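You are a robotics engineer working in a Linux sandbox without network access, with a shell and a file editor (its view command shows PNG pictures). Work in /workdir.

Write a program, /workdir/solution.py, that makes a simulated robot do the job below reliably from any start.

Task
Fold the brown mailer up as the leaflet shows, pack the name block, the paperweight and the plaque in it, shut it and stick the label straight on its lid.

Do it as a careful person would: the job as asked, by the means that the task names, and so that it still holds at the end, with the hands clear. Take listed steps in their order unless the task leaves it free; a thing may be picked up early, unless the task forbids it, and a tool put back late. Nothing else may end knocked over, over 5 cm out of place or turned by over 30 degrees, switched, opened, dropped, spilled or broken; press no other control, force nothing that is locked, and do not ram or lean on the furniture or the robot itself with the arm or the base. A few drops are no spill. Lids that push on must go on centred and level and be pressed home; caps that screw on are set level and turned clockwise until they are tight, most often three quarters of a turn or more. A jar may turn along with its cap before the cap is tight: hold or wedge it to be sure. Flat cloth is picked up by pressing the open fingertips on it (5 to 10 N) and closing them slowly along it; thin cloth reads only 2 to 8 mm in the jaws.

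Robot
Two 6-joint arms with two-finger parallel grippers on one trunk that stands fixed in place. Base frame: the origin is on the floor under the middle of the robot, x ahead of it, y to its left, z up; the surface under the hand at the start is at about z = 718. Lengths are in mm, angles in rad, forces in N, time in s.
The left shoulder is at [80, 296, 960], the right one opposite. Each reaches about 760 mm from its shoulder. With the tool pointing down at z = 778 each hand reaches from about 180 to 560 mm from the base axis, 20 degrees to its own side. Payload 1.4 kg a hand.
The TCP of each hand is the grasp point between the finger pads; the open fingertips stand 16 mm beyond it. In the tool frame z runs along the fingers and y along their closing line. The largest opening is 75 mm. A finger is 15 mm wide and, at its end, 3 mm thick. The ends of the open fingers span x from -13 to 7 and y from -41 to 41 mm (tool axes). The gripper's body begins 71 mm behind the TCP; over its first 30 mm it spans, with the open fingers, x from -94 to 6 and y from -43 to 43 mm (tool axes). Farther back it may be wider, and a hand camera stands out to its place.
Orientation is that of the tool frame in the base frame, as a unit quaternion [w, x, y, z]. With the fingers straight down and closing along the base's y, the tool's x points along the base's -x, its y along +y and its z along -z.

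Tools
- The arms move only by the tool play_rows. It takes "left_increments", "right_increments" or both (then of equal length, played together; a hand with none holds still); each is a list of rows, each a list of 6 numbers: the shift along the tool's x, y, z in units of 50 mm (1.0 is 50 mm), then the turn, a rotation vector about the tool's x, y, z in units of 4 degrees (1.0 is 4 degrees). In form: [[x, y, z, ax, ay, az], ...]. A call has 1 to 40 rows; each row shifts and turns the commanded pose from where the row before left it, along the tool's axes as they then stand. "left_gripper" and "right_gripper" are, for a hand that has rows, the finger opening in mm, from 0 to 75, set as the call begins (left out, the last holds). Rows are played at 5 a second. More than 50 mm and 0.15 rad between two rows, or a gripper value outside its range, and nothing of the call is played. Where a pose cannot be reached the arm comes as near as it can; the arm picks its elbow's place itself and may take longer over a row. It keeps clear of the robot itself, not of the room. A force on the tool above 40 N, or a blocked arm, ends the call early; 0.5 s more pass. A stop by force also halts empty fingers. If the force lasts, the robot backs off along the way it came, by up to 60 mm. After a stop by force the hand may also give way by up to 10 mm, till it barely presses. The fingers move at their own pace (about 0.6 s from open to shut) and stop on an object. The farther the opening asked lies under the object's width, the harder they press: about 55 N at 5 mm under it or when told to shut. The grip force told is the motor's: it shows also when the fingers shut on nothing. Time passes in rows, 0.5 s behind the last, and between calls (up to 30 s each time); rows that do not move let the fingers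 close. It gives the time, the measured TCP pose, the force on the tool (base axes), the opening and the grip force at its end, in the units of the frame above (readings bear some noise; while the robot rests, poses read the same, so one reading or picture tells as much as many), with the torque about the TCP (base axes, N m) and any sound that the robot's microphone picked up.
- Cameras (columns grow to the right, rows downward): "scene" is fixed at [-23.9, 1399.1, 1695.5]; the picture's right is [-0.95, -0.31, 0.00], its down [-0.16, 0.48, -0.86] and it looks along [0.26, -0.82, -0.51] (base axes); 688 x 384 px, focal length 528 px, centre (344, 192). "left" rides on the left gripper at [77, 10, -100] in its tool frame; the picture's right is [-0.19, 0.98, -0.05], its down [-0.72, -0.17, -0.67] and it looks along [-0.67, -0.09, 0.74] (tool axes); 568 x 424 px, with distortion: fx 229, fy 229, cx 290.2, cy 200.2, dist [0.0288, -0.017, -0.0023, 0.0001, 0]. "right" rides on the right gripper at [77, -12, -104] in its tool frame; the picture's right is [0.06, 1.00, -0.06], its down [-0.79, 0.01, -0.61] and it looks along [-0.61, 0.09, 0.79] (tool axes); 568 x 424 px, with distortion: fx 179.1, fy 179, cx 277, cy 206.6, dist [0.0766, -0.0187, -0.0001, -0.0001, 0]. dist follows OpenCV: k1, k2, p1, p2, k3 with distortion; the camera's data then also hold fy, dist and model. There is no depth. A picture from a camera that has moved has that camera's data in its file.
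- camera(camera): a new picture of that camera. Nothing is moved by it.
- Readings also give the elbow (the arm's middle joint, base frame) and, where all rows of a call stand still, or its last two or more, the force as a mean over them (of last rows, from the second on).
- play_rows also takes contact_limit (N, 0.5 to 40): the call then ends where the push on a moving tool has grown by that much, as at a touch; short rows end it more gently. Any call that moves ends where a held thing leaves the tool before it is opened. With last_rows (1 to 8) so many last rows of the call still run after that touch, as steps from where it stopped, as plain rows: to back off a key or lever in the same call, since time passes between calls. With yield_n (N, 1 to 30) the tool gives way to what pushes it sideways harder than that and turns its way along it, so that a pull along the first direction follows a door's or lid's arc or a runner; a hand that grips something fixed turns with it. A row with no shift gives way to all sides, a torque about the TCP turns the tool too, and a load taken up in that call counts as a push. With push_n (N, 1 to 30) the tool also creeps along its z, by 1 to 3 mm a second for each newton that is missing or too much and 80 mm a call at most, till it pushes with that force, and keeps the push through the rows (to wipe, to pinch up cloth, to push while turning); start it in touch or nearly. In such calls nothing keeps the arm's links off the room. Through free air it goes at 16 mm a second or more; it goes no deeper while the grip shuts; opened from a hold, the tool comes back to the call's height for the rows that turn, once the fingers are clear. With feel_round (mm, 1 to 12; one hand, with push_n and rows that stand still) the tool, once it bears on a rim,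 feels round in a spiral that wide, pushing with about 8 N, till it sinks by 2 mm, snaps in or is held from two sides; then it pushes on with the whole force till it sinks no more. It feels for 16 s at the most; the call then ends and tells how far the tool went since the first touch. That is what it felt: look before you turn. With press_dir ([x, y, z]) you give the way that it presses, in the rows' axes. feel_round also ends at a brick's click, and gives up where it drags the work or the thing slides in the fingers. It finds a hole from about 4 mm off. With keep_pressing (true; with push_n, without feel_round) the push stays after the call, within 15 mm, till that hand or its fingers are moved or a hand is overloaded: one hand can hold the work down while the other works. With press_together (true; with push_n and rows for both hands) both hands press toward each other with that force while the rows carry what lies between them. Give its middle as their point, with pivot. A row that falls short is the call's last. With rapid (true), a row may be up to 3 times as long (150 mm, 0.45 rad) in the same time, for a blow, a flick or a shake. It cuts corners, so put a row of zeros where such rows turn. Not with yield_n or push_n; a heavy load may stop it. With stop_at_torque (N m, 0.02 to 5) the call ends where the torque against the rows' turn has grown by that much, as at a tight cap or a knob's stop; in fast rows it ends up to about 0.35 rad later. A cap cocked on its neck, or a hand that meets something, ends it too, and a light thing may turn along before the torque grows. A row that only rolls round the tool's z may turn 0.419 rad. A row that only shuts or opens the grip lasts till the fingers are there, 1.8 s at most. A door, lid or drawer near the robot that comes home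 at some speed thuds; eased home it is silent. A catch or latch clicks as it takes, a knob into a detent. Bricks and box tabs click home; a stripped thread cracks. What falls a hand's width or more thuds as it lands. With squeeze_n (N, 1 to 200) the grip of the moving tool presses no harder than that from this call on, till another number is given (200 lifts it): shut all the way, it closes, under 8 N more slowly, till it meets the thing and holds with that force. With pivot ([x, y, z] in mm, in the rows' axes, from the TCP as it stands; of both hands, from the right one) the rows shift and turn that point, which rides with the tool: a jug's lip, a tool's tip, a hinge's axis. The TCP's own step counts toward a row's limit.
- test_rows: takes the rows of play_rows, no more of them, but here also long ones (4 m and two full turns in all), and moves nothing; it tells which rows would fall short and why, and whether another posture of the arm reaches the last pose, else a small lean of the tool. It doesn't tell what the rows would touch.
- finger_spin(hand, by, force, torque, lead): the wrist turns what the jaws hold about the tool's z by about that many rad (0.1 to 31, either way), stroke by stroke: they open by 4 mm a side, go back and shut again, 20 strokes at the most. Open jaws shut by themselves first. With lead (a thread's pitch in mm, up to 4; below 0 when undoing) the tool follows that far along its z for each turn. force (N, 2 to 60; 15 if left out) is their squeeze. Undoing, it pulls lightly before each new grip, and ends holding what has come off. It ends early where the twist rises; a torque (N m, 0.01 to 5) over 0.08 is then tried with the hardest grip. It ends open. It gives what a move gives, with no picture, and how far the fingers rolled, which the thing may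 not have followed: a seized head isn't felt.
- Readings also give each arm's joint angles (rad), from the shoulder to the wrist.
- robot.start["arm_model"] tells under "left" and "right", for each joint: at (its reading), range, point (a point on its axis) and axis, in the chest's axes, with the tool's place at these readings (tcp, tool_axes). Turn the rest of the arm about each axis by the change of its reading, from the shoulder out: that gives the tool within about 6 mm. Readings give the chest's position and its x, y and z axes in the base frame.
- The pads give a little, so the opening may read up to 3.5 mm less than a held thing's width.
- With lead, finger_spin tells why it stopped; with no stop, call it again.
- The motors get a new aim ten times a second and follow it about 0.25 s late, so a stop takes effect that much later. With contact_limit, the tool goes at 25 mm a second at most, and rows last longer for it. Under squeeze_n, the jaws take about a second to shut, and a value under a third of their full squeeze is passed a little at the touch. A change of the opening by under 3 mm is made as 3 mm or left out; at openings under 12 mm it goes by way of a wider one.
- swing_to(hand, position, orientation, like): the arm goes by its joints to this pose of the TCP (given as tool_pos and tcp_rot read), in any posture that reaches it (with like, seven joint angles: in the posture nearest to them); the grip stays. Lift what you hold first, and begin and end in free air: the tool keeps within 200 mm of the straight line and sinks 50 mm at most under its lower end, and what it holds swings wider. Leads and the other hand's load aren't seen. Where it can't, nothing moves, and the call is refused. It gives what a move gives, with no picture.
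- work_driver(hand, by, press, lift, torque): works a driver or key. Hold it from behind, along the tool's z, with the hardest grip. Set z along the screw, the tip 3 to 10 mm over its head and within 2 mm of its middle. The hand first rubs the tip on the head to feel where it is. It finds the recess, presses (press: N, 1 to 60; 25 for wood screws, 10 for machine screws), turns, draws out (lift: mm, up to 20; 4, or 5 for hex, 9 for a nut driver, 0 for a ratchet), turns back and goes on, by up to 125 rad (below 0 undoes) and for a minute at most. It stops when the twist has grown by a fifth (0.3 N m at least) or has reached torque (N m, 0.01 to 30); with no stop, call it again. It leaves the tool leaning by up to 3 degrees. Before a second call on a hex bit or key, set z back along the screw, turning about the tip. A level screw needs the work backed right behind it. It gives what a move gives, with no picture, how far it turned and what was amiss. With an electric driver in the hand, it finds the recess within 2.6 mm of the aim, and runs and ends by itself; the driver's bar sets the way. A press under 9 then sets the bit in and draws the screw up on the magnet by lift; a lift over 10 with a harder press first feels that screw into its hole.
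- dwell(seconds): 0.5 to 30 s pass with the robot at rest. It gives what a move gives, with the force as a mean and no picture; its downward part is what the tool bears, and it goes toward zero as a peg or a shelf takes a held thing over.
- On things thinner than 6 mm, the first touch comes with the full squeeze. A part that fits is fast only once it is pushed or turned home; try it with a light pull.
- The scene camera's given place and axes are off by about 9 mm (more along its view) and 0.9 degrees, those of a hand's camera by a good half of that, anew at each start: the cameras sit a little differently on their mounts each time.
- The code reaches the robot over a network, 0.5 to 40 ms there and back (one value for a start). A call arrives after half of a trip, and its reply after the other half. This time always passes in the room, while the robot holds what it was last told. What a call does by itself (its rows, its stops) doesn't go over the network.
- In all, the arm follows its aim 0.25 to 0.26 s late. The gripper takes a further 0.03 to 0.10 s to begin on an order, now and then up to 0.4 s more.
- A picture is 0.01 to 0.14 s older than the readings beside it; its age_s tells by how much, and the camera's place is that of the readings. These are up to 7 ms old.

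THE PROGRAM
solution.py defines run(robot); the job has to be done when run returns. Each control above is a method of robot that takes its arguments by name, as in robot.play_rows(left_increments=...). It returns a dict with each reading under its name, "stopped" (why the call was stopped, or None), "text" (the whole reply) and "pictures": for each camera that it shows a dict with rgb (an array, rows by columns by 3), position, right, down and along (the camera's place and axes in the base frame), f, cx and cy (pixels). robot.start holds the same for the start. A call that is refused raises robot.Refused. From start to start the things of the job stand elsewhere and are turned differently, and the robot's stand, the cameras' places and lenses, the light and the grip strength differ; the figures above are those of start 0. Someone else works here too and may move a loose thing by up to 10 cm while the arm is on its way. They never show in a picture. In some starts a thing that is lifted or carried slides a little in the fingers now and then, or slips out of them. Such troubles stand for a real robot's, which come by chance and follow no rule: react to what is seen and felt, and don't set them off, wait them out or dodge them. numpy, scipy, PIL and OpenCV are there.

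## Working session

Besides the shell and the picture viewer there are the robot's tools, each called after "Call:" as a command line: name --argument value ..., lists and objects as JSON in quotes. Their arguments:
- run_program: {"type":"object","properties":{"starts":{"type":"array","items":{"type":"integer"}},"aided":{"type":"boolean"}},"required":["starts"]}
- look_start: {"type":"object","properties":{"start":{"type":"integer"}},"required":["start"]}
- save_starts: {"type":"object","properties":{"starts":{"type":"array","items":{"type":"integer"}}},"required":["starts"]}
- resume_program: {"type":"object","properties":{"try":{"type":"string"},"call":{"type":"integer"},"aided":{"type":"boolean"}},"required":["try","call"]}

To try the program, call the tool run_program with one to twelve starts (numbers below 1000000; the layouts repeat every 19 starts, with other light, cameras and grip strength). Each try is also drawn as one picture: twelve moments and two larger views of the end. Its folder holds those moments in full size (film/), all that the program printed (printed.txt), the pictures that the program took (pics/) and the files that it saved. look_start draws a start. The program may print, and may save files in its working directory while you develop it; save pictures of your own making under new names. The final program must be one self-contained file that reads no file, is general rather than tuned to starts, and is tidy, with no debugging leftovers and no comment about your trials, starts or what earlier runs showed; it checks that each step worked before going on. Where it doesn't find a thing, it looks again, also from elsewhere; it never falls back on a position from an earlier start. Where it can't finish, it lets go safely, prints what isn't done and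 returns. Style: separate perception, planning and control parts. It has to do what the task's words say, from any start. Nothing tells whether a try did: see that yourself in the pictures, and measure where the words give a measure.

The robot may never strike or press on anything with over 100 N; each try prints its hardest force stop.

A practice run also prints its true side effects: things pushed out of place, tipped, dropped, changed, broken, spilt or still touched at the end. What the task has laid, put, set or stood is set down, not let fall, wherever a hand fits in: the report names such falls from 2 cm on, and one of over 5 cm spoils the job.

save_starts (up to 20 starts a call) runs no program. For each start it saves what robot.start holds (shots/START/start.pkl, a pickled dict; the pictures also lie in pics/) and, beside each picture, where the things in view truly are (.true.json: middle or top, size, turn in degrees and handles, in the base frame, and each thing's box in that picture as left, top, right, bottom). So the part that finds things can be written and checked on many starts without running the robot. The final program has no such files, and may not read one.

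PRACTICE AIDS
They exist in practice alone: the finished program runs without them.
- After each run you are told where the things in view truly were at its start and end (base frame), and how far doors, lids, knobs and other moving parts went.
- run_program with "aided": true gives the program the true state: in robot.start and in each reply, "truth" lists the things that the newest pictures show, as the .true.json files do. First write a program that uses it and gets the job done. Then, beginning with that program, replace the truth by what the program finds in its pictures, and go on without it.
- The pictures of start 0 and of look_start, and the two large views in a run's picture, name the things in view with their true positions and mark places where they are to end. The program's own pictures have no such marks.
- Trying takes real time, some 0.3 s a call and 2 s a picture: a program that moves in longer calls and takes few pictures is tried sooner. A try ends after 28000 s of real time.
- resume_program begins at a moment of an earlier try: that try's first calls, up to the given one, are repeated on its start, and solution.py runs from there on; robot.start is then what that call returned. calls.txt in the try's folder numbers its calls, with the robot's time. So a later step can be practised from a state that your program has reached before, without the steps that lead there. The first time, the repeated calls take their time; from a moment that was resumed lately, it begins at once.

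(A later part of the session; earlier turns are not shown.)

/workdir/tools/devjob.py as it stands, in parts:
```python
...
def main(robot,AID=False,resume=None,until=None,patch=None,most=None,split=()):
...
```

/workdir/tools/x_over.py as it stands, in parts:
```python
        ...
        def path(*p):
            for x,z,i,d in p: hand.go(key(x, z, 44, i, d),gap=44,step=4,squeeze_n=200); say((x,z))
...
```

```bash
cd /workdir; ls runs/140_start429/pics/*.png | wc -l;  ls runs/140_start439/pics/*.png | sed 's/.*\///; s/.png//; s/left/l/; s/right/r/' | sort -n | tr '\n' ' '; cat runs/140_start439/pics/$(ls runs/140_start439/pics | grep json | tail -1); cat tools/harness.py
```

```text
1094
000_l 000_r 000_scene 006_l 009_r 012_l 014_r 017_l 019_r 023_l 027_r 032_l 035_l 037_l 040_l 043_l 046_l 051_r 053_r 056_r 058_r 061_r 063_r 069_l 075_r 085_r 104_l 106_l 110_r 112_r 119_l 121_l 123_l 143_l 146_l 149_r 151_r 158_l 170_l 173_l 176_r 178_r 184_r 189_l 220_l 222_l 225_r 227_r 234_l 245_l 248_l 251_r 253_r 260_l 265_r 279_l 281_l 284_r 286_r 293_l 310_l 312_l 315_r 317_r 324_l 329_r 342_l 344_l 347_r 349_r 355_l 361_r 373_l 376_l 379_r 381_r 387_l 400_l 402_l 405_r 407_r 412_r 417_l 430_l 432_l 435_r 437_r 443_r 448_l 460_l 462_l 466_r 468_r 474_l 490_l 492_l 495_r 497_r 503_l 508_r 528_l 530_l 533_r 535_r 540_r 545_l 565_l 567_l 570_r 572_r 579_l 587_l 595_l 600_r 644_l 646_l 650_r 652_r 658_l 666_l 674_l 678_r 714_l 716_l 719_r 721_r 728_l 742_l 744_l 747_r 749_r 755_l 763_l 772_l 778_l 780_l 783_r 785_r 791_l 799_l 807_l 814_l 816_l 819_r 821_r 827_l 839_l 841_l 844_r 846_r 853_l 861_l 869_l 875_l 877_l 880_r 882_r 888_l 900_l 902_l 905_r 907_r 913_l 921_l 929_l 935_l 937_l 940_r 942_r {"position": [524.5, -29.5, 935.5], "right": [-0.8114, -0.4914, -0.3162], "down":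 [-0.4825, 0.2583, 0.8369], "along": [-0.3296, 0.8317, -0.4468], "f": 194.0, "cx": 291.7, "cy": 217.8, "fy": 193.8, "dist": [0.0268, -0.0108, -0.0011, 0.0014, 0], "model": "radial", "age_s": 0.045}"""development only: logs calls, saves observations"""
import sys,pickle,os,time,json; sys.path.insert(0,'/workdir/src')
import numpy as np,cv2
np.set_printoptions(precision=1,suppress=True,linewidth=200)
SHORT={'front wall':'front','back wall':'back','lid':'lid','tuck flap':'tuck'}
for a in ('left ','right '):
    for u,w in {'front ear':'front ear','back ear':'back ear','lid wing':'wing','outer wall':'outer','wall top':'top','inner wall':'inner'}.items(): SHORT[a+u]=a+w
def tight(o): return ' '.join(o.replace('. ',' ').replace('.]',']').split()).replace('[ ','[').replace(' ]',']').replace('-0 ','0 ')
class Spy:
    def __init__(s,robot,n=0):
        s.robot=robot; s.start=s.r=robot.start; s.Refused=robot.Refused; s.n=n; s.truth={}; s.fresh={}; s.note(s.r); s.tag=''; s.belief=None; s.f=open('log.txt','w'); os.makedirs('obs',exist_ok=True)
    def log(s,*a): print(tight(' '.join(map(str,a))),file=s.f,flush=True)
    def note(s,r):
        if 'truth' in r: s.fresh={SHORT.get(t['name'][13:],t['name']):t for t in r['truth']}; s.truth.update(s.fresh)
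    def __getattr__(s,name):
        def f(**kw):
            s.n+=1; r=getattr(s.robot,name)(**kw); s.note(r)
            if 'clock' in r: s.r={k:v for k,v in r.items() if k not in('pictures','truth','text')}
            for l in r['text'].split('\n'):
                if not l.startswith(('clock','left_','right_','chest','taken','left joints','right joints','stops so far')): s.log('>',s.n,l[:200])
            if name=='camera':
                h=kw['camera']; p=dict(r['pictures'][h]); p['rgb']=cv2.imencode('.jpg',np.asarray(p['rgb']),[cv2.IMWRITE_JPEG_QUALITY,98,cv2.IMWRITE_JPEG_SAMPLING_FACTOR,0x111111])[1]
                b=s.belief and (s.belief.state,s.belief.covariance)
                pickle.dump((h,p,s.r,b,s.truth,list(s.fresh),s.tag),open('obs/%04d.pkl'%s.n,'wb'))
            elif getattr(s.__dict__.get('after'),'__call__',None): s.after(name,kw)
            return r
        return f
```

View /workdir/runs/140_start429/film.png

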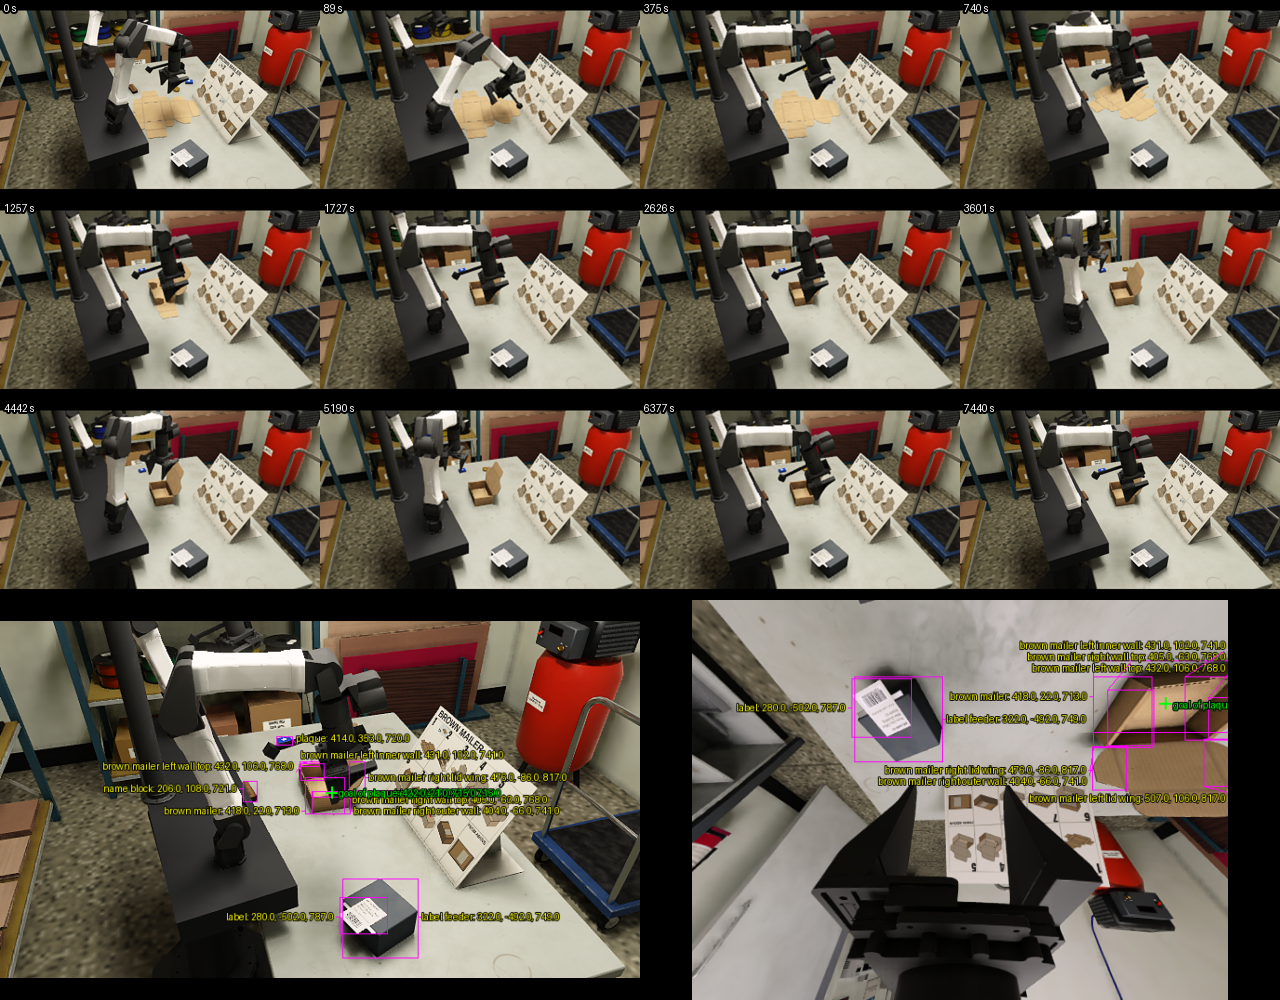

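View /workdir/runs/140_start439/film.png

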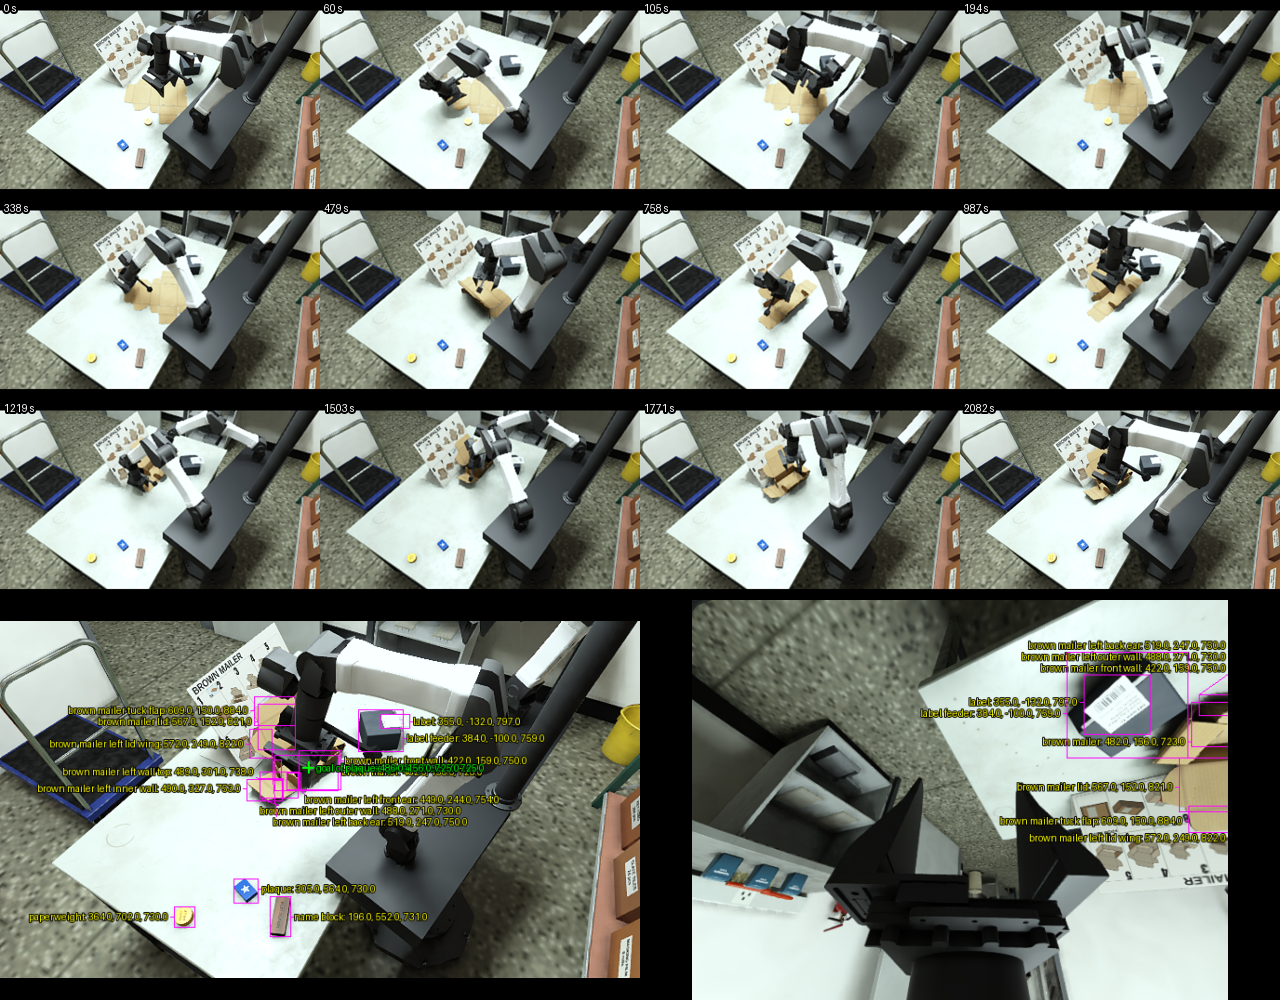

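```bash
cd /workdir && cat > tools/raw.py <<'E'
import cv2,numpy as np,sys,glob
run,k,out=sys.argv[1],float(sys.argv[2]),sys.argv[3]; ims=[]
for n in sys.argv[4:]:
    f=glob.glob(f'/workdir/runs/{run}/pics/{int(n):03d}_[lr]*.png')[0]
    im=cv2.imread(f)[::-1,::-1].copy(); im=cv2.resize(im,None,fx=k,fy=k); cv2.putText(im,f.split('/')[-1][:-4],(3,18),0,.6,(0,0,255),2); ims.append(im)
c=min(len(ims),int(2.7/k))
while len(ims)%c: ims.append(ims[0]*0)
cv2.imwrite(f'/workdir/v/{out}.png',np.vstack([np.hstack(ims[i:i+c]) for i in range(0,len(ims),c)]))
E
python tools/raw.py 140_start439 .65 a 579 587 595 600 644 650 674 678 714 719 763 772 778 783 869 929; ls runs/140_start429/pics/*.png | sed 's/.*\///; s/.png//; s/left/l/; s/right/r/' | sort -n | head -330 | tr '\n' ' '; cat src/belief.py
```

```text
000_l 000_r 000_scene 006_l 010_r 012_l 014_r 017_l 019_r 023_l 027_r 032_l 035_l 037_l 040_l 043_l 045_l 050_r 052_r 055_r 057_r 060_r 063_r 067_l 071_l 078_l 080_l 084_r 086_r 093_l 096_l 098_l 100_l 122_l 124_l 127_r 130_r 136_l 138_l 141_r 143_l 145_r 148_l 150_r 153_l 156_r 160_l 162_l 165_r 167_l 169_r 171_l 174_r 177_l 180_r 182_l 185_r 187_l 189_r 191_l 194_r 197_l 200_r 205_l 209_r 224_r 226_r 229_l 232_l 236_l 239_l 241_l 260_l 263_l 266_r 268_r 273_r 279_l 288_l 305_l 307_l 310_r 312_r 319_l 324_r 353_l 355_l 358_r 360_r 365_r 370_l 384_l 386_l 390_r 392_r 397_r 412_r 415_r 418_l 420_l 425_l 430_r 443_l 445_l 448_r 450_r 456_l 462_r 474_l 476_l 479_r 481_r 487_r 492_l 504_l 506_l 510_r 512_r 517_r 522_l 534_l 536_l 540_r 542_r 548_l 553_r 573_l 575_l 578_r 580_r 585_r 590_l 610_l 612_l 615_r 617_r 623_l 631_l 639_l 645_r 676_l 678_l 681_r 684_r 689_r 694_l 723_l 725_l 728_r 730_r 735_l 737_l 740_r 742_l 744_r 746_l 748_r 751_l 754_r 757_l 760_l 763_r 765_l 767_r 769_l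 771_r 774_l 777_r 779_l 781_r 783_l 785_r 787_l 790_r 792_l 795_r 800_l 802_l 804_l 807_r 809_l 811_r 813_l 815_r 818_l 821_r 824_l 826_l 829_r 831_l 833_r 835_l 837_r 840_l 843_r 845_l 848_r 850_l 852_r 854_l 857_r 859_l 862_r 866_l 869_l 880_l 882_l 886_r 888_r 893_l 895_l 898_r 900_l 902_r 904_l 906_r 909_l 912_r 915_l 917_l 920_r 922_l 924_r 926_l 928_r 931_l 934_r 936_l 939_r 941_l 943_r 945_l 948_r 950_l 953_r 957_l 959_l 961_l 964_r 966_l 968_r 970_l 972_r 975_l 978_r 981_l 984_l 987_r 989_l 991_r 993_l 995_r 998_l 1001_r 1003_l 1005_r 1007_l 1009_r 1011_l 1014_r 1016_l 1019_r 1023_l 1026_l 1038_l 1040_l 1043_r 1045_r 1050_l 1052_l 1055_r 1057_l 1059_r 1061_l 1063_r 1066_l 1069_r 1072_l 1074_l 1077_r 1079_l 1081_r 1083_l 1085_r 1088_l 1091_r 1093_l 1096_r 1098_l 1100_r 1102_l 1105_r 1107_l 1110_r 1114_l 1116_l 1118_l 1121_r 1123_l 1125_r 1127_l 1129_r 1132_l 1135_r 1138_l 1140_l 1143_r 1145_l 1147_r 1149_l 1151_r 1155_l 1158_r 1160_l 1162_r 1164_l 1166_r 1168_l 1171_r 1173_l 1176_r 1180_l 1183_l 1194_l 1196_l 1199_r 1201_r 1207_l 1209_l 1212_r from shape import *

# ======================================================================================================
# Perception: the errors of the arms, the mailer's place and its folds, in one Kalman filter
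# ======================================================================================================

# For each arm: 6 joint offsets, 4 sags, shift and turn of its base, shift and turn of its camera.
ARM_MEAN = np.r_[np.zeros(6), .03, .15, .4, .6, np.zeros(12)]
ARM_SPREAD = np.r_[.7, 1, 1, 1.7, 1.7, 1.7, .05, .1, .2, .3, 5, 5, 5, .8, 1, .5, 4.5, 4.5, 5.5, .6, .6, .6]
JITTER_SPREAD = np.r_[.35, .35, .35, .12, .12, .12]
ARM = {'left': np.arange(16), 'right': np.arange(22, 38)}
MOUNT = {'left': np.arange(16, 22), 'right': np.arange(38, 44)}
BOX, FOLDS, JITTER, STATES = np.arange(44, 50), np.arange(50, 66), np.arange(66, 72), 72
PLACE = BOX[[0, 1, 5]]
SHAPE = np.r_[PLACE, FOLDS]
TWIST_UNITS = np.array([1, 1, 1, DEG, DEG, DEG])
LINK_WEIGHTS = 9.8e-3 * np.array([1.3, 1, .4, .35, .7])
TABLE_HEIGHT = 720


def error_twists(hand, q):
    """How each error of an arm moves its tool."""
    T, places, joint_axes = forward(hand, q)
    masses = np.array([places[1:3].mean(0), places[2:4].mean(0), *places[4:], apply(T, [-44, 0, -110])])
    sag = [np.cross(LINK_WEIGHTS[j - 1:] @ (masses[j - 1:] - places[j]), -Z) @ joint_axes[j]
           for j in range(1, 5)]
    joints = np.c_[np.cross(joint_axes, T[:3, 3] - places), joint_axes] * DEG
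    base = np.c_[np.cross(np.eye(3), T[:3, 3] - places[0]), np.eye(3)] * DEG
    return np.vstack([joints, joints[1:5] * np.c_[sag], np.eye(3, 6), base])


Outline = namedtuple('Outline', 'panel point pixel normal width on_card')


def outline(view, camera, frames):
    """The mailer's edges as a camera should see them."""
    eye = camera[:3, 3]
    cut = EDGE_BEYOND < 0
    panel, point, normal = EDGE_PANEL[cut], EDGE_POINT[cut], EDGE_NORMAL[cut]
    facing = np.sign(dot(eye - folded(frames, panel, point), frames[panel, :3, 2]))[:, None] * Z
    point = point + HALF_CARD * facing
    pixel, ahead, beyond, below = (view.project(camera, folded(frames, panel, point + offset))
                                   for offset in (0, np.cross(Z, normal), normal, -2 * HALF_CARD * facing))
    across = square_to(ahead - pixel, beyond - pixel)
    depth = np.min([card_depth(frames, eye, folded(frames, panel, point + out * normal), panel)
                    for out in (4, 7)], 0)
    shown = view.contains(pixel) & (depth > 1.02)
    width = np.maximum(dot(below - pixel, across), 0)
    return Outline(*(a[shown] for a in (panel, point, pixel, across, width, depth < 9)))


class Belief:
    def __init__(self):
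        self.state = np.r_[ARM_MEAN, ARM_MEAN, 0, 0, TABLE_HEIGHT, np.zeros(25)]
        self.covariance = np.diag(np.r_[ARM_SPREAD, ARM_SPREAD, 50, 50, 8, .01, .01, 20, [.01] * 22] ** 2)

    def reset(self, which, value, spread):
        self.state[which] = value
        self.covariance[which, :] = self.covariance[:, which] = 0
        self.covariance[which, which] = np.square(spread)

    @property
    def shape(self):
        return self.state[SHAPE]

    @property
    def box(self):
        x, y, z, roll, pitch, yaw = self.state[BOX]
        return frame(rot([roll * DEG, pitch * DEG, 0]) @ turn(2, yaw * DEG), (x, y, z))

    @property
    def angles(self):
        return folds_of(self.shape)

    @property
    def table(self):
        return self.state[BOX[2]] - HALF_CARD

    def tool(self, reading):
        """Where the tool truly is."""
        return nudged(reading.pose, self.state[ARM[reading.hand]] @ error_twists(reading.hand, reading.joints))

    def joints_for(self, hand, T):
        """The joint readings at which the tool truly is at T."""
        q = inverse(hand, T)[0]
        for _ in range(2):
            q = inverse(hand, nudged(T, -self.state[ARM[hand]] @ error_twists(hand, q)))[0]
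        return q

    def joint_errors(self, hand):
        """About how far the true joint angles lie from their readings, close before the trunk."""
        q = np.array([-.5 * SIDE[hand], .5, 2.2, .3, 0, 0])
        return q - self.joints_for(hand, forward(hand, q)[0])

    def mount(self, view):
        return nudged(view.mount, self.state[MOUNT[view.hand]] * TWIST_UNITS)

    def camera(self, view):
        return nudged(self.tool(view.reading), self.state[JITTER] * TWIST_UNITS) @ self.mount(view)

    def see_fingertips(self, view):
        for side in (-1, 1):
            pixel = find_fingertip(view, self.mount(view), side)
            if pixel is None:
                continue
            tip = np.array([5.1, side * (view.reading.gap / 2 + 1.7), 15.7])
            expected = view.project(self.mount(view), tip)
            H = np.zeros((2, STATES))
            H[:, MOUNT[view.hand]] = np.transpose([view.project(nudged(self.mount(view), step), tip) - expected
                                                   for step in np.diag(TWIST_UNITS) / 10]) * 10
            weight = np.linalg.inv(H @ self.covariance @ H.T + .25 * np.eye(2))
            if (pixel - expected) @ weight @ (pixel - expected) < 20:
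                gain = self.covariance @ H.T @ weight
                self.state += gain @ (pixel - expected)
                self.covariance -= gain @ H @ self.covariance

    def sensitivity(self, view, frames, panels, points, slopes):
        """How the state moves points of the mailer in a picture, given their slopes in px/mm."""
        tool, eye = self.tool(view.reading), self.camera(view)[:3, 3]
        H = np.zeros((len(points), STATES))
        by_tool = -np.c_[slopes, np.cross(points - tool[:3, 3], slopes)]
        H[:, ARM[view.hand]] = by_tool @ error_twists(view.hand, view.reading.joints).T
        H[:, MOUNT[view.hand]] = -np.c_[slopes @ tool[:3, :3],
                                        np.cross(points - eye, slopes) @ tool[:3, :3] * DEG]
        H[:, JITTER] = by_tool * TWIST_UNITS
        H[:, BOX] = np.c_[slopes, np.cross(points - self.box[:3, 3], slopes) * DEG]
        for i, (hinge, T) in enumerate(zip(HINGES, frames[1:])):
            levers = np.cross(points - apply(T, PANELS[hinge].hinge), slopes)
            H[:, FOLDS[i]] = MOVED_BY[panels, i] * (levers @ T[:3, :3] @ np.cross(PANELS[hinge].outward, Z)) * DEG
        return H

    def see_mailer(self, view, guess=None, reaches=(12, 6, 3, 3), least=25):
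        """Fits the state to the mailer's edges in a picture. Gives the number of edges that agree."""
        self.reset(JITTER, 0, JITTER_SPREAD)
        prior, certainty = self.state.copy(), np.linalg.inv(self.covariance)
        if guess is not None:
            self.state[PLACE] = guess
        agreeing = 0
        for reach in reaches:
            edges = outline(view, self.camera(view), panel_frames(self.box, self.angles))
            agreeing = 0
            if len(edges.panel) < least:
                break
            offsets, misfit, near, far = find_edges(view, edges.pixel, edges.normal, edges.width, reach)
            allowed = (warmth(near) - warmth(far) > .2) & ~is_dark(near) & ~is_dark(far) & ~edges.on_card[:, None]
            offset, found = best_edges(offsets, misfit, allowed & (far.mean(-1) > near.mean(-1) - .9))
            if found.sum() < least:
                break
            panels, points, normals = edges.panel[found], edges.point[found], edges.normal[found]
            targets = edges.pixel[found] + normals * offset[found, None]
            for scale in np.maximum(.7, reach * .5 * .7 ** np.arange(6)):
                camera, frames = self.camera(view), panel_frames(self.box, self.angles)
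                world = folded(frames, panels, points)
                pixels = view.project(camera, world)
                errors = dot(pixels - targets, normals)
                slopes = np.transpose([dot(view.project(camera, world + axis / 10) - pixels, normals) * 10
                                       for axis in (X, Y, Z)])
                H = self.sensitivity(view, frames, panels, world, slopes)
                weighted = H.T / (.6 * (1 + (errors / scale) ** 2)) ** 2
                information = certainty + weighted @ H
                self.state -= np.linalg.solve(information, weighted @ errors + certainty @ (self.state - prior))
            agreeing = int((abs(errors) < 1).sum()) if (abs(errors) < 1).mean() > .6 else 0
        if agreeing < least:
            self.state = prior
            return 0
        self.covariance = np.linalg.inv(information)
        self.reset(JITTER, 0, JITTER_SPREAD)
        return agreeing

    def evidence(self, views):
        return [Evidence(view, self.camera(view), self.box[2, 3]) for view in views]

    def refind_mailer(self, view, reach):
        return self.see_mailer(view, seek_place(self.evidence([view]), self.shape, reach, 9)[:3])

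    def discover_mailer(self, views):
        """Finds the flat blank anywhere on the table."""
        places = grid(np.arange(160, 660, 25), np.arange(-400, 401, 25), np.arange(-180, 180, 10)).reshape(-1, 3)
        scores = np.array([one.of_places(self.shape, places) for one in self.evidence(views)])
        for i in np.argsort(-scores.max(1)):
            self.reset(PLACE, places[scores[i].argmax()], (60, 60, 20))
            if self.refind_mailer(views[i], 30) > 90:
                return views[i]
        return None

    def track_mailer(self, views, meant, doubt):
        """Finds the mailer's shape after a step that was meant to change it. Tells whether it did."""
        evidence = self.evidence(views)
        shape = seek_shape(evidence, self.shape, meant, doubt)
        if suitability(evidence, shape)[1] < .55 - .06 * doubt:
            return False
        shape[[3 + HINGES.index(name) for name in rolled_in(folds_of(shape))]] = 90
        self.reset(SHAPE, shape, np.r_[3, 3, 1.2, .3 + .7 * looseness(folds_of(shape))])
        for view in views:
            self.see_mailer(view, reaches=(5, 3, 3))
        return True

    def confirm_mailer(self, view):
        """Refines the state by a near picture. Tells whether the mailer is still where it was."""
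        self.see_mailer(view, reaches=(6, 3, 3))
        evidence = self.evidence([view])
        score, shown = suitability(evidence, self.shape)
        if shown > .4:
            return True
        best = seek_shape(evidence, self.shape, self.shape)
        return suitability(evidence, best)[0] < score + 40 or norm(((best - self.shape) / SHAPE_UNITS)[:3]) < 16
```

View /workdir/v/a.png

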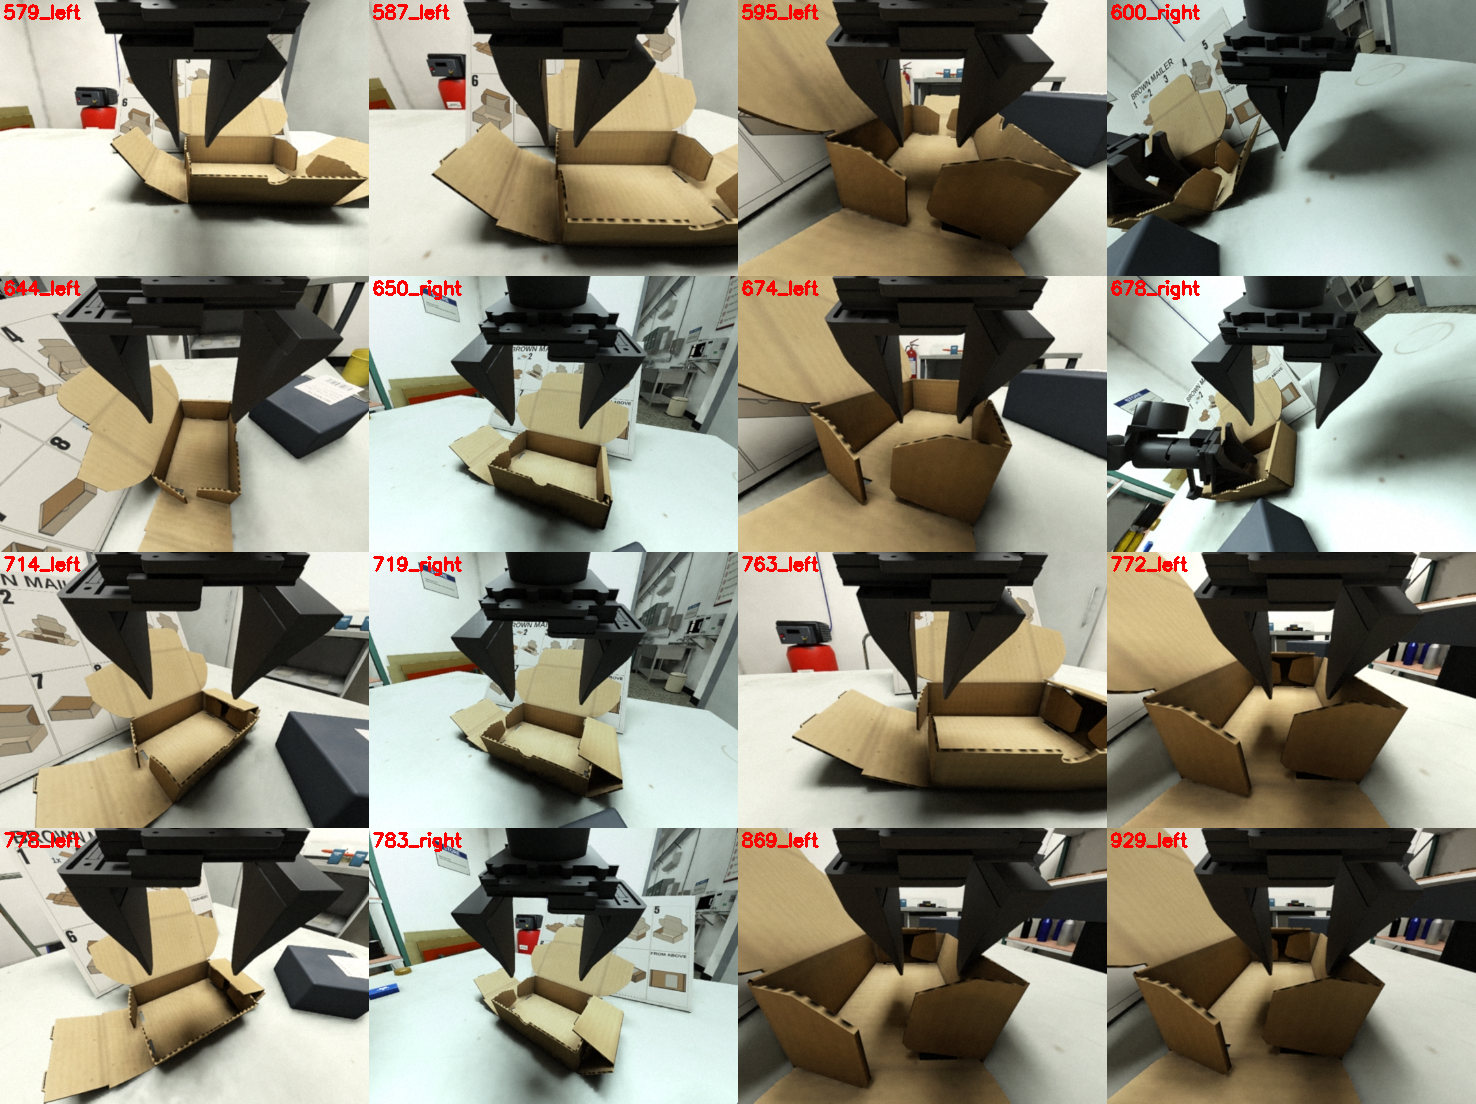

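```bash
cd /workdir && python tools/raw.py 140_start429 .65 b 6 67 71 78 93 136 160 205 735 757 800 866; sed -n 1,58p src/arm.py; cat src/shape.py; cat > solution.py <<'E'
import sys; sys.path.insert(0,'/workdir/tools')
from devjob import main
def run(robot): main(robot,most=4,until='pack the name')
E
```

```text
from geometry import *

# ======================================================================================================
# Model of the robot
# ======================================================================================================

HANDS = ('left', 'right')
SIDE = {'left': 1, 'right': -1}
OTHER = {'left': 'right', 'right': 'left'}
SHOULDER = {hand: np.array([60, 300 * SIDE[hand], 960.]) for hand in HANDS}
LIMITS = np.array([[-2.5, -1.535, .28, -1.535, -1.535, -2.059], [2.5, 2.059, 3.05, 1.535, 1.535, 2.059]])
UPPER_ARM, FOREARM, CRANK, WRIST = 264, np.hypot(60, 245), np.arctan2(60, 245), 74
WRIST_TO_TCP = np.array([44, 0, 166.3])
JOINT_LEVER = np.array([450, 450, 350, 250, 200, 130.])
JOINT_STIFFNESS = np.array([290, 280, 225, 13.2, 13.2, 13.2]) * 1e3
JOINT_LAG = np.array([.002, .002, .002, .009, .009, .009])
FINGER_BALLS = np.array([(1, 1.5, 10, 6), (-6, 2, -4, 11), (-4, 5, -24, 11), (-26, 5, -26, 12),
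                         (-8, 10, -50, 15), (-40, 10, -52, 17), (-74, 10, -58, 18)])
HAND_BALLS = np.array([(x, y, -88, 31) for x in (-21, -67) for y in (-20, 20)]
                      + [(-44, 0, -125, 36), (-44, 0, -166, 36), (35, 0, -111, 16), (82, 0, -110, 24)])
TRUNK = [solid(np.eye(4), (-200, -436, 785), (164, 436, 866)),
         solid(np.eye(4), (0, -370, 860), (125, -235, 1000)),
         solid(np.eye(4), (0, 235, 860), (125, 370, 1000))]


def fingertip(offset=0):
    """A point of the fingers' ends, this far along their closing line."""
    return np.array([1, offset, 16.])


def leaning(toward, by, camera):
    """A tool that points down with its camera toward one azimuth, then leans its wrist toward another."""
    return rot(by * DEG * heading(toward + 90)) @ axes(-Z, heading(camera))


def tool_at(point, R, offset=0):
    return frame(R, point - R @ fingertip(offset))


def forward(hand, q):
    """Tool frames, joint places and joint axes for joint angles."""
    base = turn(2, q[..., 0])
    places = [SHOULDER[hand] + reach * base[..., 0] for reach in (0, 20)]
    for length, pitch in ((UPPER_ARM, q[..., 1]), (FOREARM, q[..., 1] + q[..., 2] - CRANK),
                          (WRIST, q[..., 1:4].sum(-1))):
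        link = base @ turn(1, pitch)
        places.append(places[-1] + length * link[..., 2])
    R = link @ turn(0, q[..., 4]) @ turn(2, q[..., 5])
    return (frame(R, places[-1] + R @ WRIST_TO_TCP), np.stack(places + places[-1:], -2),
            np.stack([base[..., 2]] + 3 * [base[..., 1]] + [link[..., 0], R[..., 2]], -2))


def inverse(hand, T):
    """Joint angles for tool frames, and how far they stay from the limits (below 0: out of reach)."""
    wrist = T[..., :3, 3] - T[..., :3, :3] @ WRIST_TO_TCP - SHOULDER[hand]
    azimuth = np.arctan2(wrist[..., 1], wrist[..., 0])
    R = turn(2, -azimuth) @ T[..., :3, :3]
    pitch = np.arctan2(R[..., 0, 2], R[..., 2, 2]) % (2 * np.pi)
from sight import *

# ======================================================================================================
# Perception: a wide search for the mailer's shape, which is its place (x, y, yaw) followed by its folds
# ======================================================================================================

DIRECTIONS = 12
BORDER = np.flatnonzero(EDGE_BEYOND < EDGE_PANEL)[::2]
CORNER_PANEL = np.concatenate([[number] * len(PANELS[name].outline) for number, name in enumerate(NAMES)])
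CORNER_POINT = np.array([(x, y, 0) for panel in PANELS.values() for x, y in panel.outline])
SHAPE_UNITS = np.r_[1, 1, .5, [{'back': .7, 'lid': .7}.get(name, 1.3) for name in HINGES]]


def folds_of(shape):
    return dict(zip(HINGES, shape[3:]))


def shape_moves():
    """Changes of a shape: each value alone, and each fold with the next one turning back."""
    single = np.diag(SHAPE_UNITS)
    moves = list(single[:3])
    for name, move in zip(HINGES, single[3:]):
        moves.append(move)
        for child, other in zip(HINGES, np.eye(len(single))[3:]):
            if PANELS[child].parent == name and PANELS[child].outward @ PANELS[name].outward:
                moves.append(unit(move) - (1.4 if name == 'back' else 1) * other)
    return np.array(moves)


def silhouette(view, camera, frames, panels=range(len(NAMES))):
    """The pixels that some panels cover."""
    pixels = np.round(view.project(camera, folded(frames, CORNER_PANEL, CORNER_POINT))).astype(np.int32)
    covered = np.zeros(view.card.shape, np.uint8)
    for panel in panels:
        cv2.fillPoly(covered, [pixels[CORNER_PANEL == panel]], 1)
    return covered


def edge_maps(view):
    """For each direction, how much each pixel speaks for an edge that runs that way."""
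    smooth = 125 * np.log(cv2.GaussianBlur(view.rgb, (0, 0), 1) + 70)
    slopes = [cv2.Sobel(smooth[..., :2] + smooth[..., 1:], -1, *order) / 2 for order in ((1, 0), (0, 1))]
    strongest = np.hypot(*slopes).argmax(-1)[..., None]
    dx, dy = (np.take_along_axis(slope, strongest, -1)[..., 0] for slope in slopes)
    brightness, strength = smooth[..., 1], np.hypot(dx, dy)
    greys = np.percentile(brightness, range(5, 100, 15))
    grains = np.minimum.accumulate([np.median(strength[abs(brightness - grey) < 6]) for grey in greys])
    gain = 12 / np.interp(brightness, greys, grains).clip(4)
    edges = cv2.Canny((gain * dx).astype(np.int16), (gain * dy).astype(np.int16), 36, 72, L2gradient=True) > 0
    course = np.arctan2(dx, -dy) / DEG
    distances = np.array([cv2.distanceTransform(
        (~edges | (abs(wrap(course - direction, 180)) > 18)).astype(np.uint8), cv2.DIST_L2, 3)
        for direction in np.arange(DIRECTIONS) * 180 / DIRECTIONS])
    return (1 / (1 + (distances / 3) ** 2) - .3) * ndimage.maximum_filter(abs(view.card), 5)


class Evidence:
    """Tells how well shapes of the mailer suit one picture."""

    def __init__(self, view, camera, height):
        self.view, self.camera, self.height, self.edges = view, camera, height, edge_maps(view)

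    def of_places(self, shape, places):
        """By the silhouette alone, for many places near to a shape's own."""
        frames, cut = panel_frames(np.eye(4), folds_of(shape)), np.flatnonzero(EDGE_BEYOND < 0)[::3]
        beside = folded(frames, EDGE_PANEL[cut], (EDGE_POINT + 16 * EDGE_NORMAL)[cut])
        eye = apply(inv(level(shape[:3], self.height)), self.camera[:3, 3])
        beside = beside[card_depth(frames, eye, beside, EDGE_PANEL[cut]) == 9]
        on, card = folded(frames, FACE_PANEL, FACE_POINT)[::7], cv2.GaussianBlur(self.view.card, (0, 0), 3)

        def share(points, some):
            return sample(card, self.view.project(self.camera, apply(level(some, self.height), points))).mean(1)

        return np.concatenate([share(on, some) - share(beside, some) / 2
                               for some in np.array_split(places, len(places) // 2000 + 1)])

    def of_silhouette(self, frames):
        covered = silhouette(self.view, self.camera, frames)
        return cv2.mean(self.view.card, covered)[0] * cv2.countNonZero(covered)

    def of_edges(self, frames, points, courses, weights):
        pixels, ahead = self.view.project(self.camera, [points, points + courses])
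        shown = self.view.contains(pixels) & (card_depth(frames, self.camera[:3, 3], points, EDGE_PANEL[BORDER]) > .98)
        (columns, rows), (dx, dy) = np.round(pixels[shown]).astype(int).T, (ahead - pixels)[shown].T
        directions = np.round(np.arctan2(dy, dx) * DIRECTIONS / np.pi).astype(int) % DIRECTIONS
        lengths = np.hypot(dx, dy) * weights[shown]
        return self.edges[directions, rows, columns] @ lengths, (self.edges[0, rows, columns] != 0) @ lengths


def suitability(evidence, shape):
    """A score for a shape, and the share of its edges that show."""
    frames = panel_frames(level(shape[:3], evidence[0].height), folds_of(shape))
    panels = EDGE_PANEL[BORDER]
    points = folded(frames, panels, EDGE_POINT[BORDER])
    courses = folded(frames, panels, (EDGE_POINT + EDGE_NORMAL[:, [1, 0, 2]] * [1, -1, 0])[BORDER]) - points
    weights = np.where(EDGE_BEYOND[BORDER] < 0, 1, np.interp(abs(shape[2 + panels]), (15, 50), (0, 1)))
    edges, length = np.mean([one.of_edges(frames, points, courses, weights) for one in evidence], 0)
    return edges + np.mean([one.of_silhouette(frames) for one in evidence]) / 70, edges / (length + 1) + .3


def seek_place(evidence, shape, reach, swing):
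    for span, turning, fineness in ((reach, swing, 1), (12, 7, 3)):
        steps, turns = (np.linspace(-most, most, 2 * int(most * fineness / step) + 1)
                        for most, step in ((span, 12), (turning, 7)))
        places = shape[:3] + grid(steps, steps, turns).reshape(-1, 3)
        shape = np.r_[places[sum(one.of_places(shape, places) for one in evidence).argmax()], shape[3:]]
    return shape


def looseness(angles):
    """How much each fold may change while work goes on elsewhere."""
    return np.array([4 * (name not in rolled_in(angles))
                     * (abs(angles[name]) > 4 or name.endswith(('ear', 'lid')) and angles[PANELS[name].parent] > 40)
                     for name in HINGES])


def seek_shape(evidence, before, meant, doubt=1):
    """The shape that suits the pictures best, given what it was and what a step should have made of it."""
    low, high = np.minimum(before, meant), np.maximum(before, meant)
    worked = (high > low)[3:]
    loose = np.maximum(looseness(folds_of(meant)), 8 * worked)

    def merit(shape):
        surprise = (shape - shape.clip(low, high))[3:] / (loose + .1)
        return suitability(evidence, shape)[0] - (surprise ** 2).sum() / 2

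    def climb(shape, some_moves, steps):
        for move in some_moves:
            shape = max((shape + step * move for step in steps), key=merit)
        return shape

    moves = np.array([move for move in shape_moves() if not move[3:][loose == 0].any()])
    working = moves[abs(moves[:, 3:]) @ worked > 0]
    shapes = [np.r_[(before + meant)[:3] / 2, (before + share * (meant - before))[3:]]
              for share in (np.linspace(0, 1, 4) if worked.any() else [1])]
    reach, swing = 60 * doubt + norm((high - low)[:2]) / 2, 28 * doubt + (high - low)[2] / 2
    shapes = [max((shape, seek_place(evidence, shape, reach, swing)), key=merit) for shape in shapes]
    for kept in (3, 2, 1):
        shapes = [climb(shape, moves[:3], (-12, -8, -4, -2, 0, 2, 4, 8, 12)) for shape in shapes]
        shapes = sorted((climb(shape, working, range(-24, 25, 4)) for shape in shapes), key=merit)[-kept:]
    shape = shapes[0]
    for steps in (range(-12, 13, 3), range(-4, 5, 2), range(-1, 2)):
        shape = climb(shape, moves, steps)
    return shape
```

View /workdir/v/b.png

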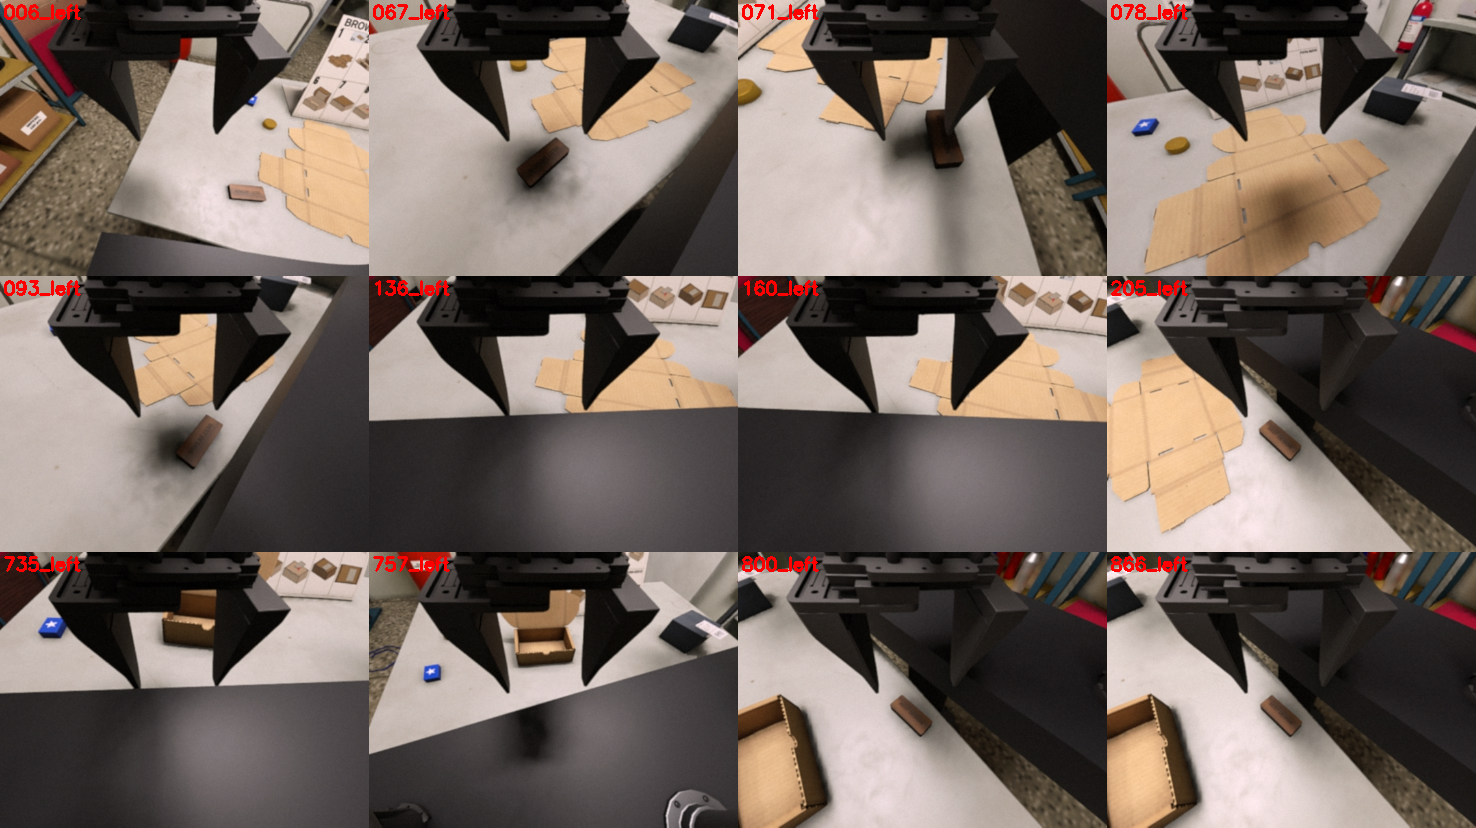

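Call:
run_program --starts '[439,429]' --aided true

```text
start 439: the program ran to its end; ended at 1585 s after 653 calls; force stops 0; side effects: none; picture: runs/141_start439/film.png
truly, at the start (base frame, mm): brown mailer middle [346.0, 165.0, 723.0], turned -51.0 degrees; name block middle [196.0, 552.0, 731.0], turned 126.0 degrees; brown mailer inside top [349.0, 167.0, 725.0], turned -51.0 degrees; paperweight middle [304.0, 385.0, 730.0], turned -175.0 degrees; plaque middle [305.0, 564.0, 730.0], turned 176.0 degrees; label middle [355.0, -132.0, 797.0], turned -42.0 degrees; brown mailer front wall middle [283.0, 114.0, 723.0], turned to 0.0 degrees (shut 90.0, open 0.0); brown mailer right front ear middle [351.0, 30.0, 723.0], turned to -0.0 degrees (shut 90.0, open 0.0); label feeder middle [384.0, -100.0, 759.0], turned -42.0 degrees; brown mailer left inner wall middle [236.0, 303.0, 723.0], turned to 0.0 degrees (shut 90.0, open 0.0); brown mailer right outer wall middle [418.0, 74.0, 723.0], turned to -0.0 degrees (shut 90.0, open 0.0); brown mailer left wall top middle [254.0, 280.0, 723.0], turned to 0.0 degrees (shut 90.0, open 0.0); brown mailer left front ear middle [216.0, 200.0, 723.0], turned to -0.0 degrees (shut 90.0, open 0.0); brown mailer left outer wall middle [274.0, 255.0, 723.0], turned to -0.0 degrees (shut 90.0, open 0.0); brown mailer right wall top middle [437.0, 50.0, 723.0], turned to 0.0 degrees (shut 90.0, open 0.0); brown mailer left back ear middle [341.0, 299.0, 723.0], turned to 0.0 degrees (shut 90.0, open 0.0)
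truly, at the end (base frame, mm): brown mailer middle [478.0, 136.0, 723.0], turned -76.0 degrees; name block middle [196.0, 552.0, 731.0], turned 126.0 degrees; brown mailer inside top [482.0, 137.0, 725.0], turned -76.0 degrees; paperweight middle [243.0, 675.0, 730.0], turned 141.0 degrees; plaque middle [305.0, 564.0, 730.0], turned 176.0 degrees; label middle [355.0, -132.0, 797.0], turned -42.0 degrees; brown mailer left wall top middle [458.0, 219.0, 778.0], turned to 92.0 degrees (shut 90.0, open 0.0); brown mailer left lid wing middle [531.0, 249.0, 825.0], turned to 0.1 degrees (shut 90.0, open 0.0); brown mailer left outer wall middle [457.0, 222.0, 751.0], turned to 89.5 degrees (shut 90.0, open 0.0); brown mailer left inner wall middle [459.0, 216.0, 751.0], turned to 88.4 degrees (shut 90.0, open 0.0); label feeder middle [384.0, -100.0, 759.0], turned -42.0 degrees; brown mailer front wall middle [426.0, 123.0, 750.0], turned to 89.0 degrees (shut 90.0, open 0.0); brown mailer tuck flap middle [588.0, 164.0, 891.0], turned to -1.2 degrees (shut 90.0, open 0.0); brown mailer lid middle [554.0, 155.0, 824.0], turned to -26.8 degrees (shut 90.0, open 0.0); brown mailer back wall middle [531.0, 149.0, 751.0], turned to 89.3 degrees (shut 90.0, open 0.0)
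truly, parts that move: brown mailer front wall turns from 90 (shut) to 0 (open) degrees: 0 at the start, 0 to 145.2 on the way, 89 at the end; brown mailer right front ear turns from 90 (shut) to 0 (open) degrees: -0 at the start, -25.2 to 149.2 on the way, 89.5 at the end; brown mailer left inner wall turns from 90 (shut) to 0 (open) degrees: 0 at the start, 0 to 109.5 on the way, 88.4 at the end; brown mailer right outer wall turns from 90 (shut) to 0 (open) degrees: -0 at the start, -0 to 90.7 on the way, 89.6 at the end; brown mailer left wall top turns from 90 (shut) to 0 (open) degrees: 0 at the start, 0 to 106.3 on the way, 92 at the end; brown mailer left front ear turns from 90 (shut) to 0 (open) degrees: -0 at the start, -25.2 to 152.1 on the way, 89.5 at the end; brown mailer left outer wall turns from 90 (shut) to 0 (open) degrees: -0 at the start, -0 to 90.5 on the way, 89.5 at the end; brown mailer right wall top turns from 90 (shut) to 0 (open) degrees: 0 at the start, -0.1 to 95.6 on the way, 80.3 at the end

start 429: the program ran to its end; ended at 1555 s after 649 calls; force stops 3, the hardest at 43 N; side effects: none; picture: runs/141_start429/film.png
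truly, at the start (base frame, mm): brown mailer middle [315.0, -92.0, 713.0], turned -105.0 degrees; name block middle [281.0, 161.0, 721.0], turned 94.0 degrees; brown mailer inside top [319.0, -93.0, 715.0], turned -105.0 degrees; paperweight middle [530.0, 44.0, 720.0], turned -143.0 degrees; plaque middle [645.0, 91.0, 720.0], turned -23.0 degrees; label middle [280.0, -502.0, 787.0], turned -77.0 degrees; brown mailer right back ear middle [363.0, -218.0, 713.0], turned to 0.0 degrees (shut 90.0, open 0.0); brown mailer right outer wall middle [284.0, -204.0, 713.0], turned to -0.0 degrees (shut 90.0, open 0.0); brown mailer back wall middle [393.0, -114.0, 713.0], turned to -0.0 degrees (shut 90.0, open 0.0); brown mailer right wall top middle [276.0, -234.0, 713.0], turned to 0.0 degrees (shut 90.0, open 0.0); brown mailer right lid wing middle [444.0, -229.0, 713.0], turned to 0.0 degrees (shut 90.0, open 0.0); brown mailer right inner wall middle [267.0, -263.0, 713.0], turned to 0.0 degrees (shut 90.0, open 0.0); brown mailer lid middle [469.0, -135.0, 713.0], turned to -0.0 degrees (shut 90.0, open 0.0); brown mailer right front ear middle [209.0, -175.0, 713.0], turned to -0.0 degrees (shut 90.0, open 0.0); brown mailer front wall middle [237.0, -71.0, 713.0], turned to 0.0 degrees (shut 90.0, open 0.0); brown mailer left back ear middle [420.0, -9.0, 713.0], turned to 0.0 degrees (shut 90.0, open 0.0)
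truly, at the end (base frame, mm): brown mailer middle [413.0, 26.0, 713.0], turned -100.0 degrees; name block middle [272.0, 350.0, 721.0], turned -120.0 degrees; brown mailer inside top [417.0, 26.0, 715.0], turned -100.0 degrees; plaque middle [669.0, 20.0, 720.0], turned -25.0 degrees; label middle [280.0, -502.0, 787.0], turned -77.0 degrees; label feeder middle [322.0, -492.0, 749.0], turned -77.0 degrees; brown mailer left wall top middle [429.0, 110.0, 768.0], turned to 87.4 degrees (shut 90.0, open 0.0); brown mailer right lid wing middle [469.0, -82.0, 817.0], turned to -0.0 degrees (shut 90.0, open 0.0); brown mailer left lid wing middle [504.0, 108.0, 817.0], turned to 0.0 degrees (shut 90.0, open 0.0); brown mailer left outer wall middle [429.0, 114.0, 741.0], turned to 89.5 degrees (shut 90.0, open 0.0); brown mailer left inner wall middle [428.0, 107.0, 742.0], turned to 93.0 degrees (shut 90.0, open 0.0); brown mailer right wall top middle [398.0, -57.0, 768.0], turned to 88.0 degrees (shut 90.0, open 0.0); brown mailer left back ear middle [459.0, 105.0, 740.0], turned to 89.5 degrees (shut 90.0, open 0.0); brown mailer right front ear middle [368.0, -52.0, 740.0], turned to 89.5 degrees (shut 90.0, open 0.0); brown mailer right outer wall middle [397.0, -61.0, 741.0], turned to 89.5 degrees (shut 90.0, open 0.0); brown mailer right inner wall middle [398.0, -54.0, 741.0], turned to 92.3 degrees (shut 90.0, open 0.0)
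truly, parts that move: brown mailer right back ear turns from 90 (shut) to 0 (open) degrees: 0 at the start, -49.8 to 150 on the way, 89.5 at the end; brown mailer right outer wall turns from 90 (shut) to 0 (open) degrees: -0 at the start, -0 to 90.5 on the way, 89.5 at the end; brown mailer back wall turns from 90 (shut) to 0 (open) degrees: -0 at the start, -0 to 152.1 on the way, 89.3 at the end; brown mailer right wall top turns from 90 (shut) to 0 (open) degrees: 0 at the start, 0 to 108.8 on the way, 88 at the end; brown mailer right lid wing turns from 90 (shut) to 0 (open) degrees: 0 at the start, 0 to 0 on the way, -0 at the end; brown mailer right inner wall turns from 90 (shut) to 0 (open) degrees: 0 at the start, 0 to 108.6 on the way, 92.3 at the end; brown mailer lid turns from 90 (shut) to 0 (open) degrees: -0 at the start, -44.7 to 31.2 on the way, -22.4 at the end; brown mailer right front ear turns from 90 (shut) to 0 (open) degrees: -0 at the start, -30.5 to 147.6 on the way, 89.5 at the end
```

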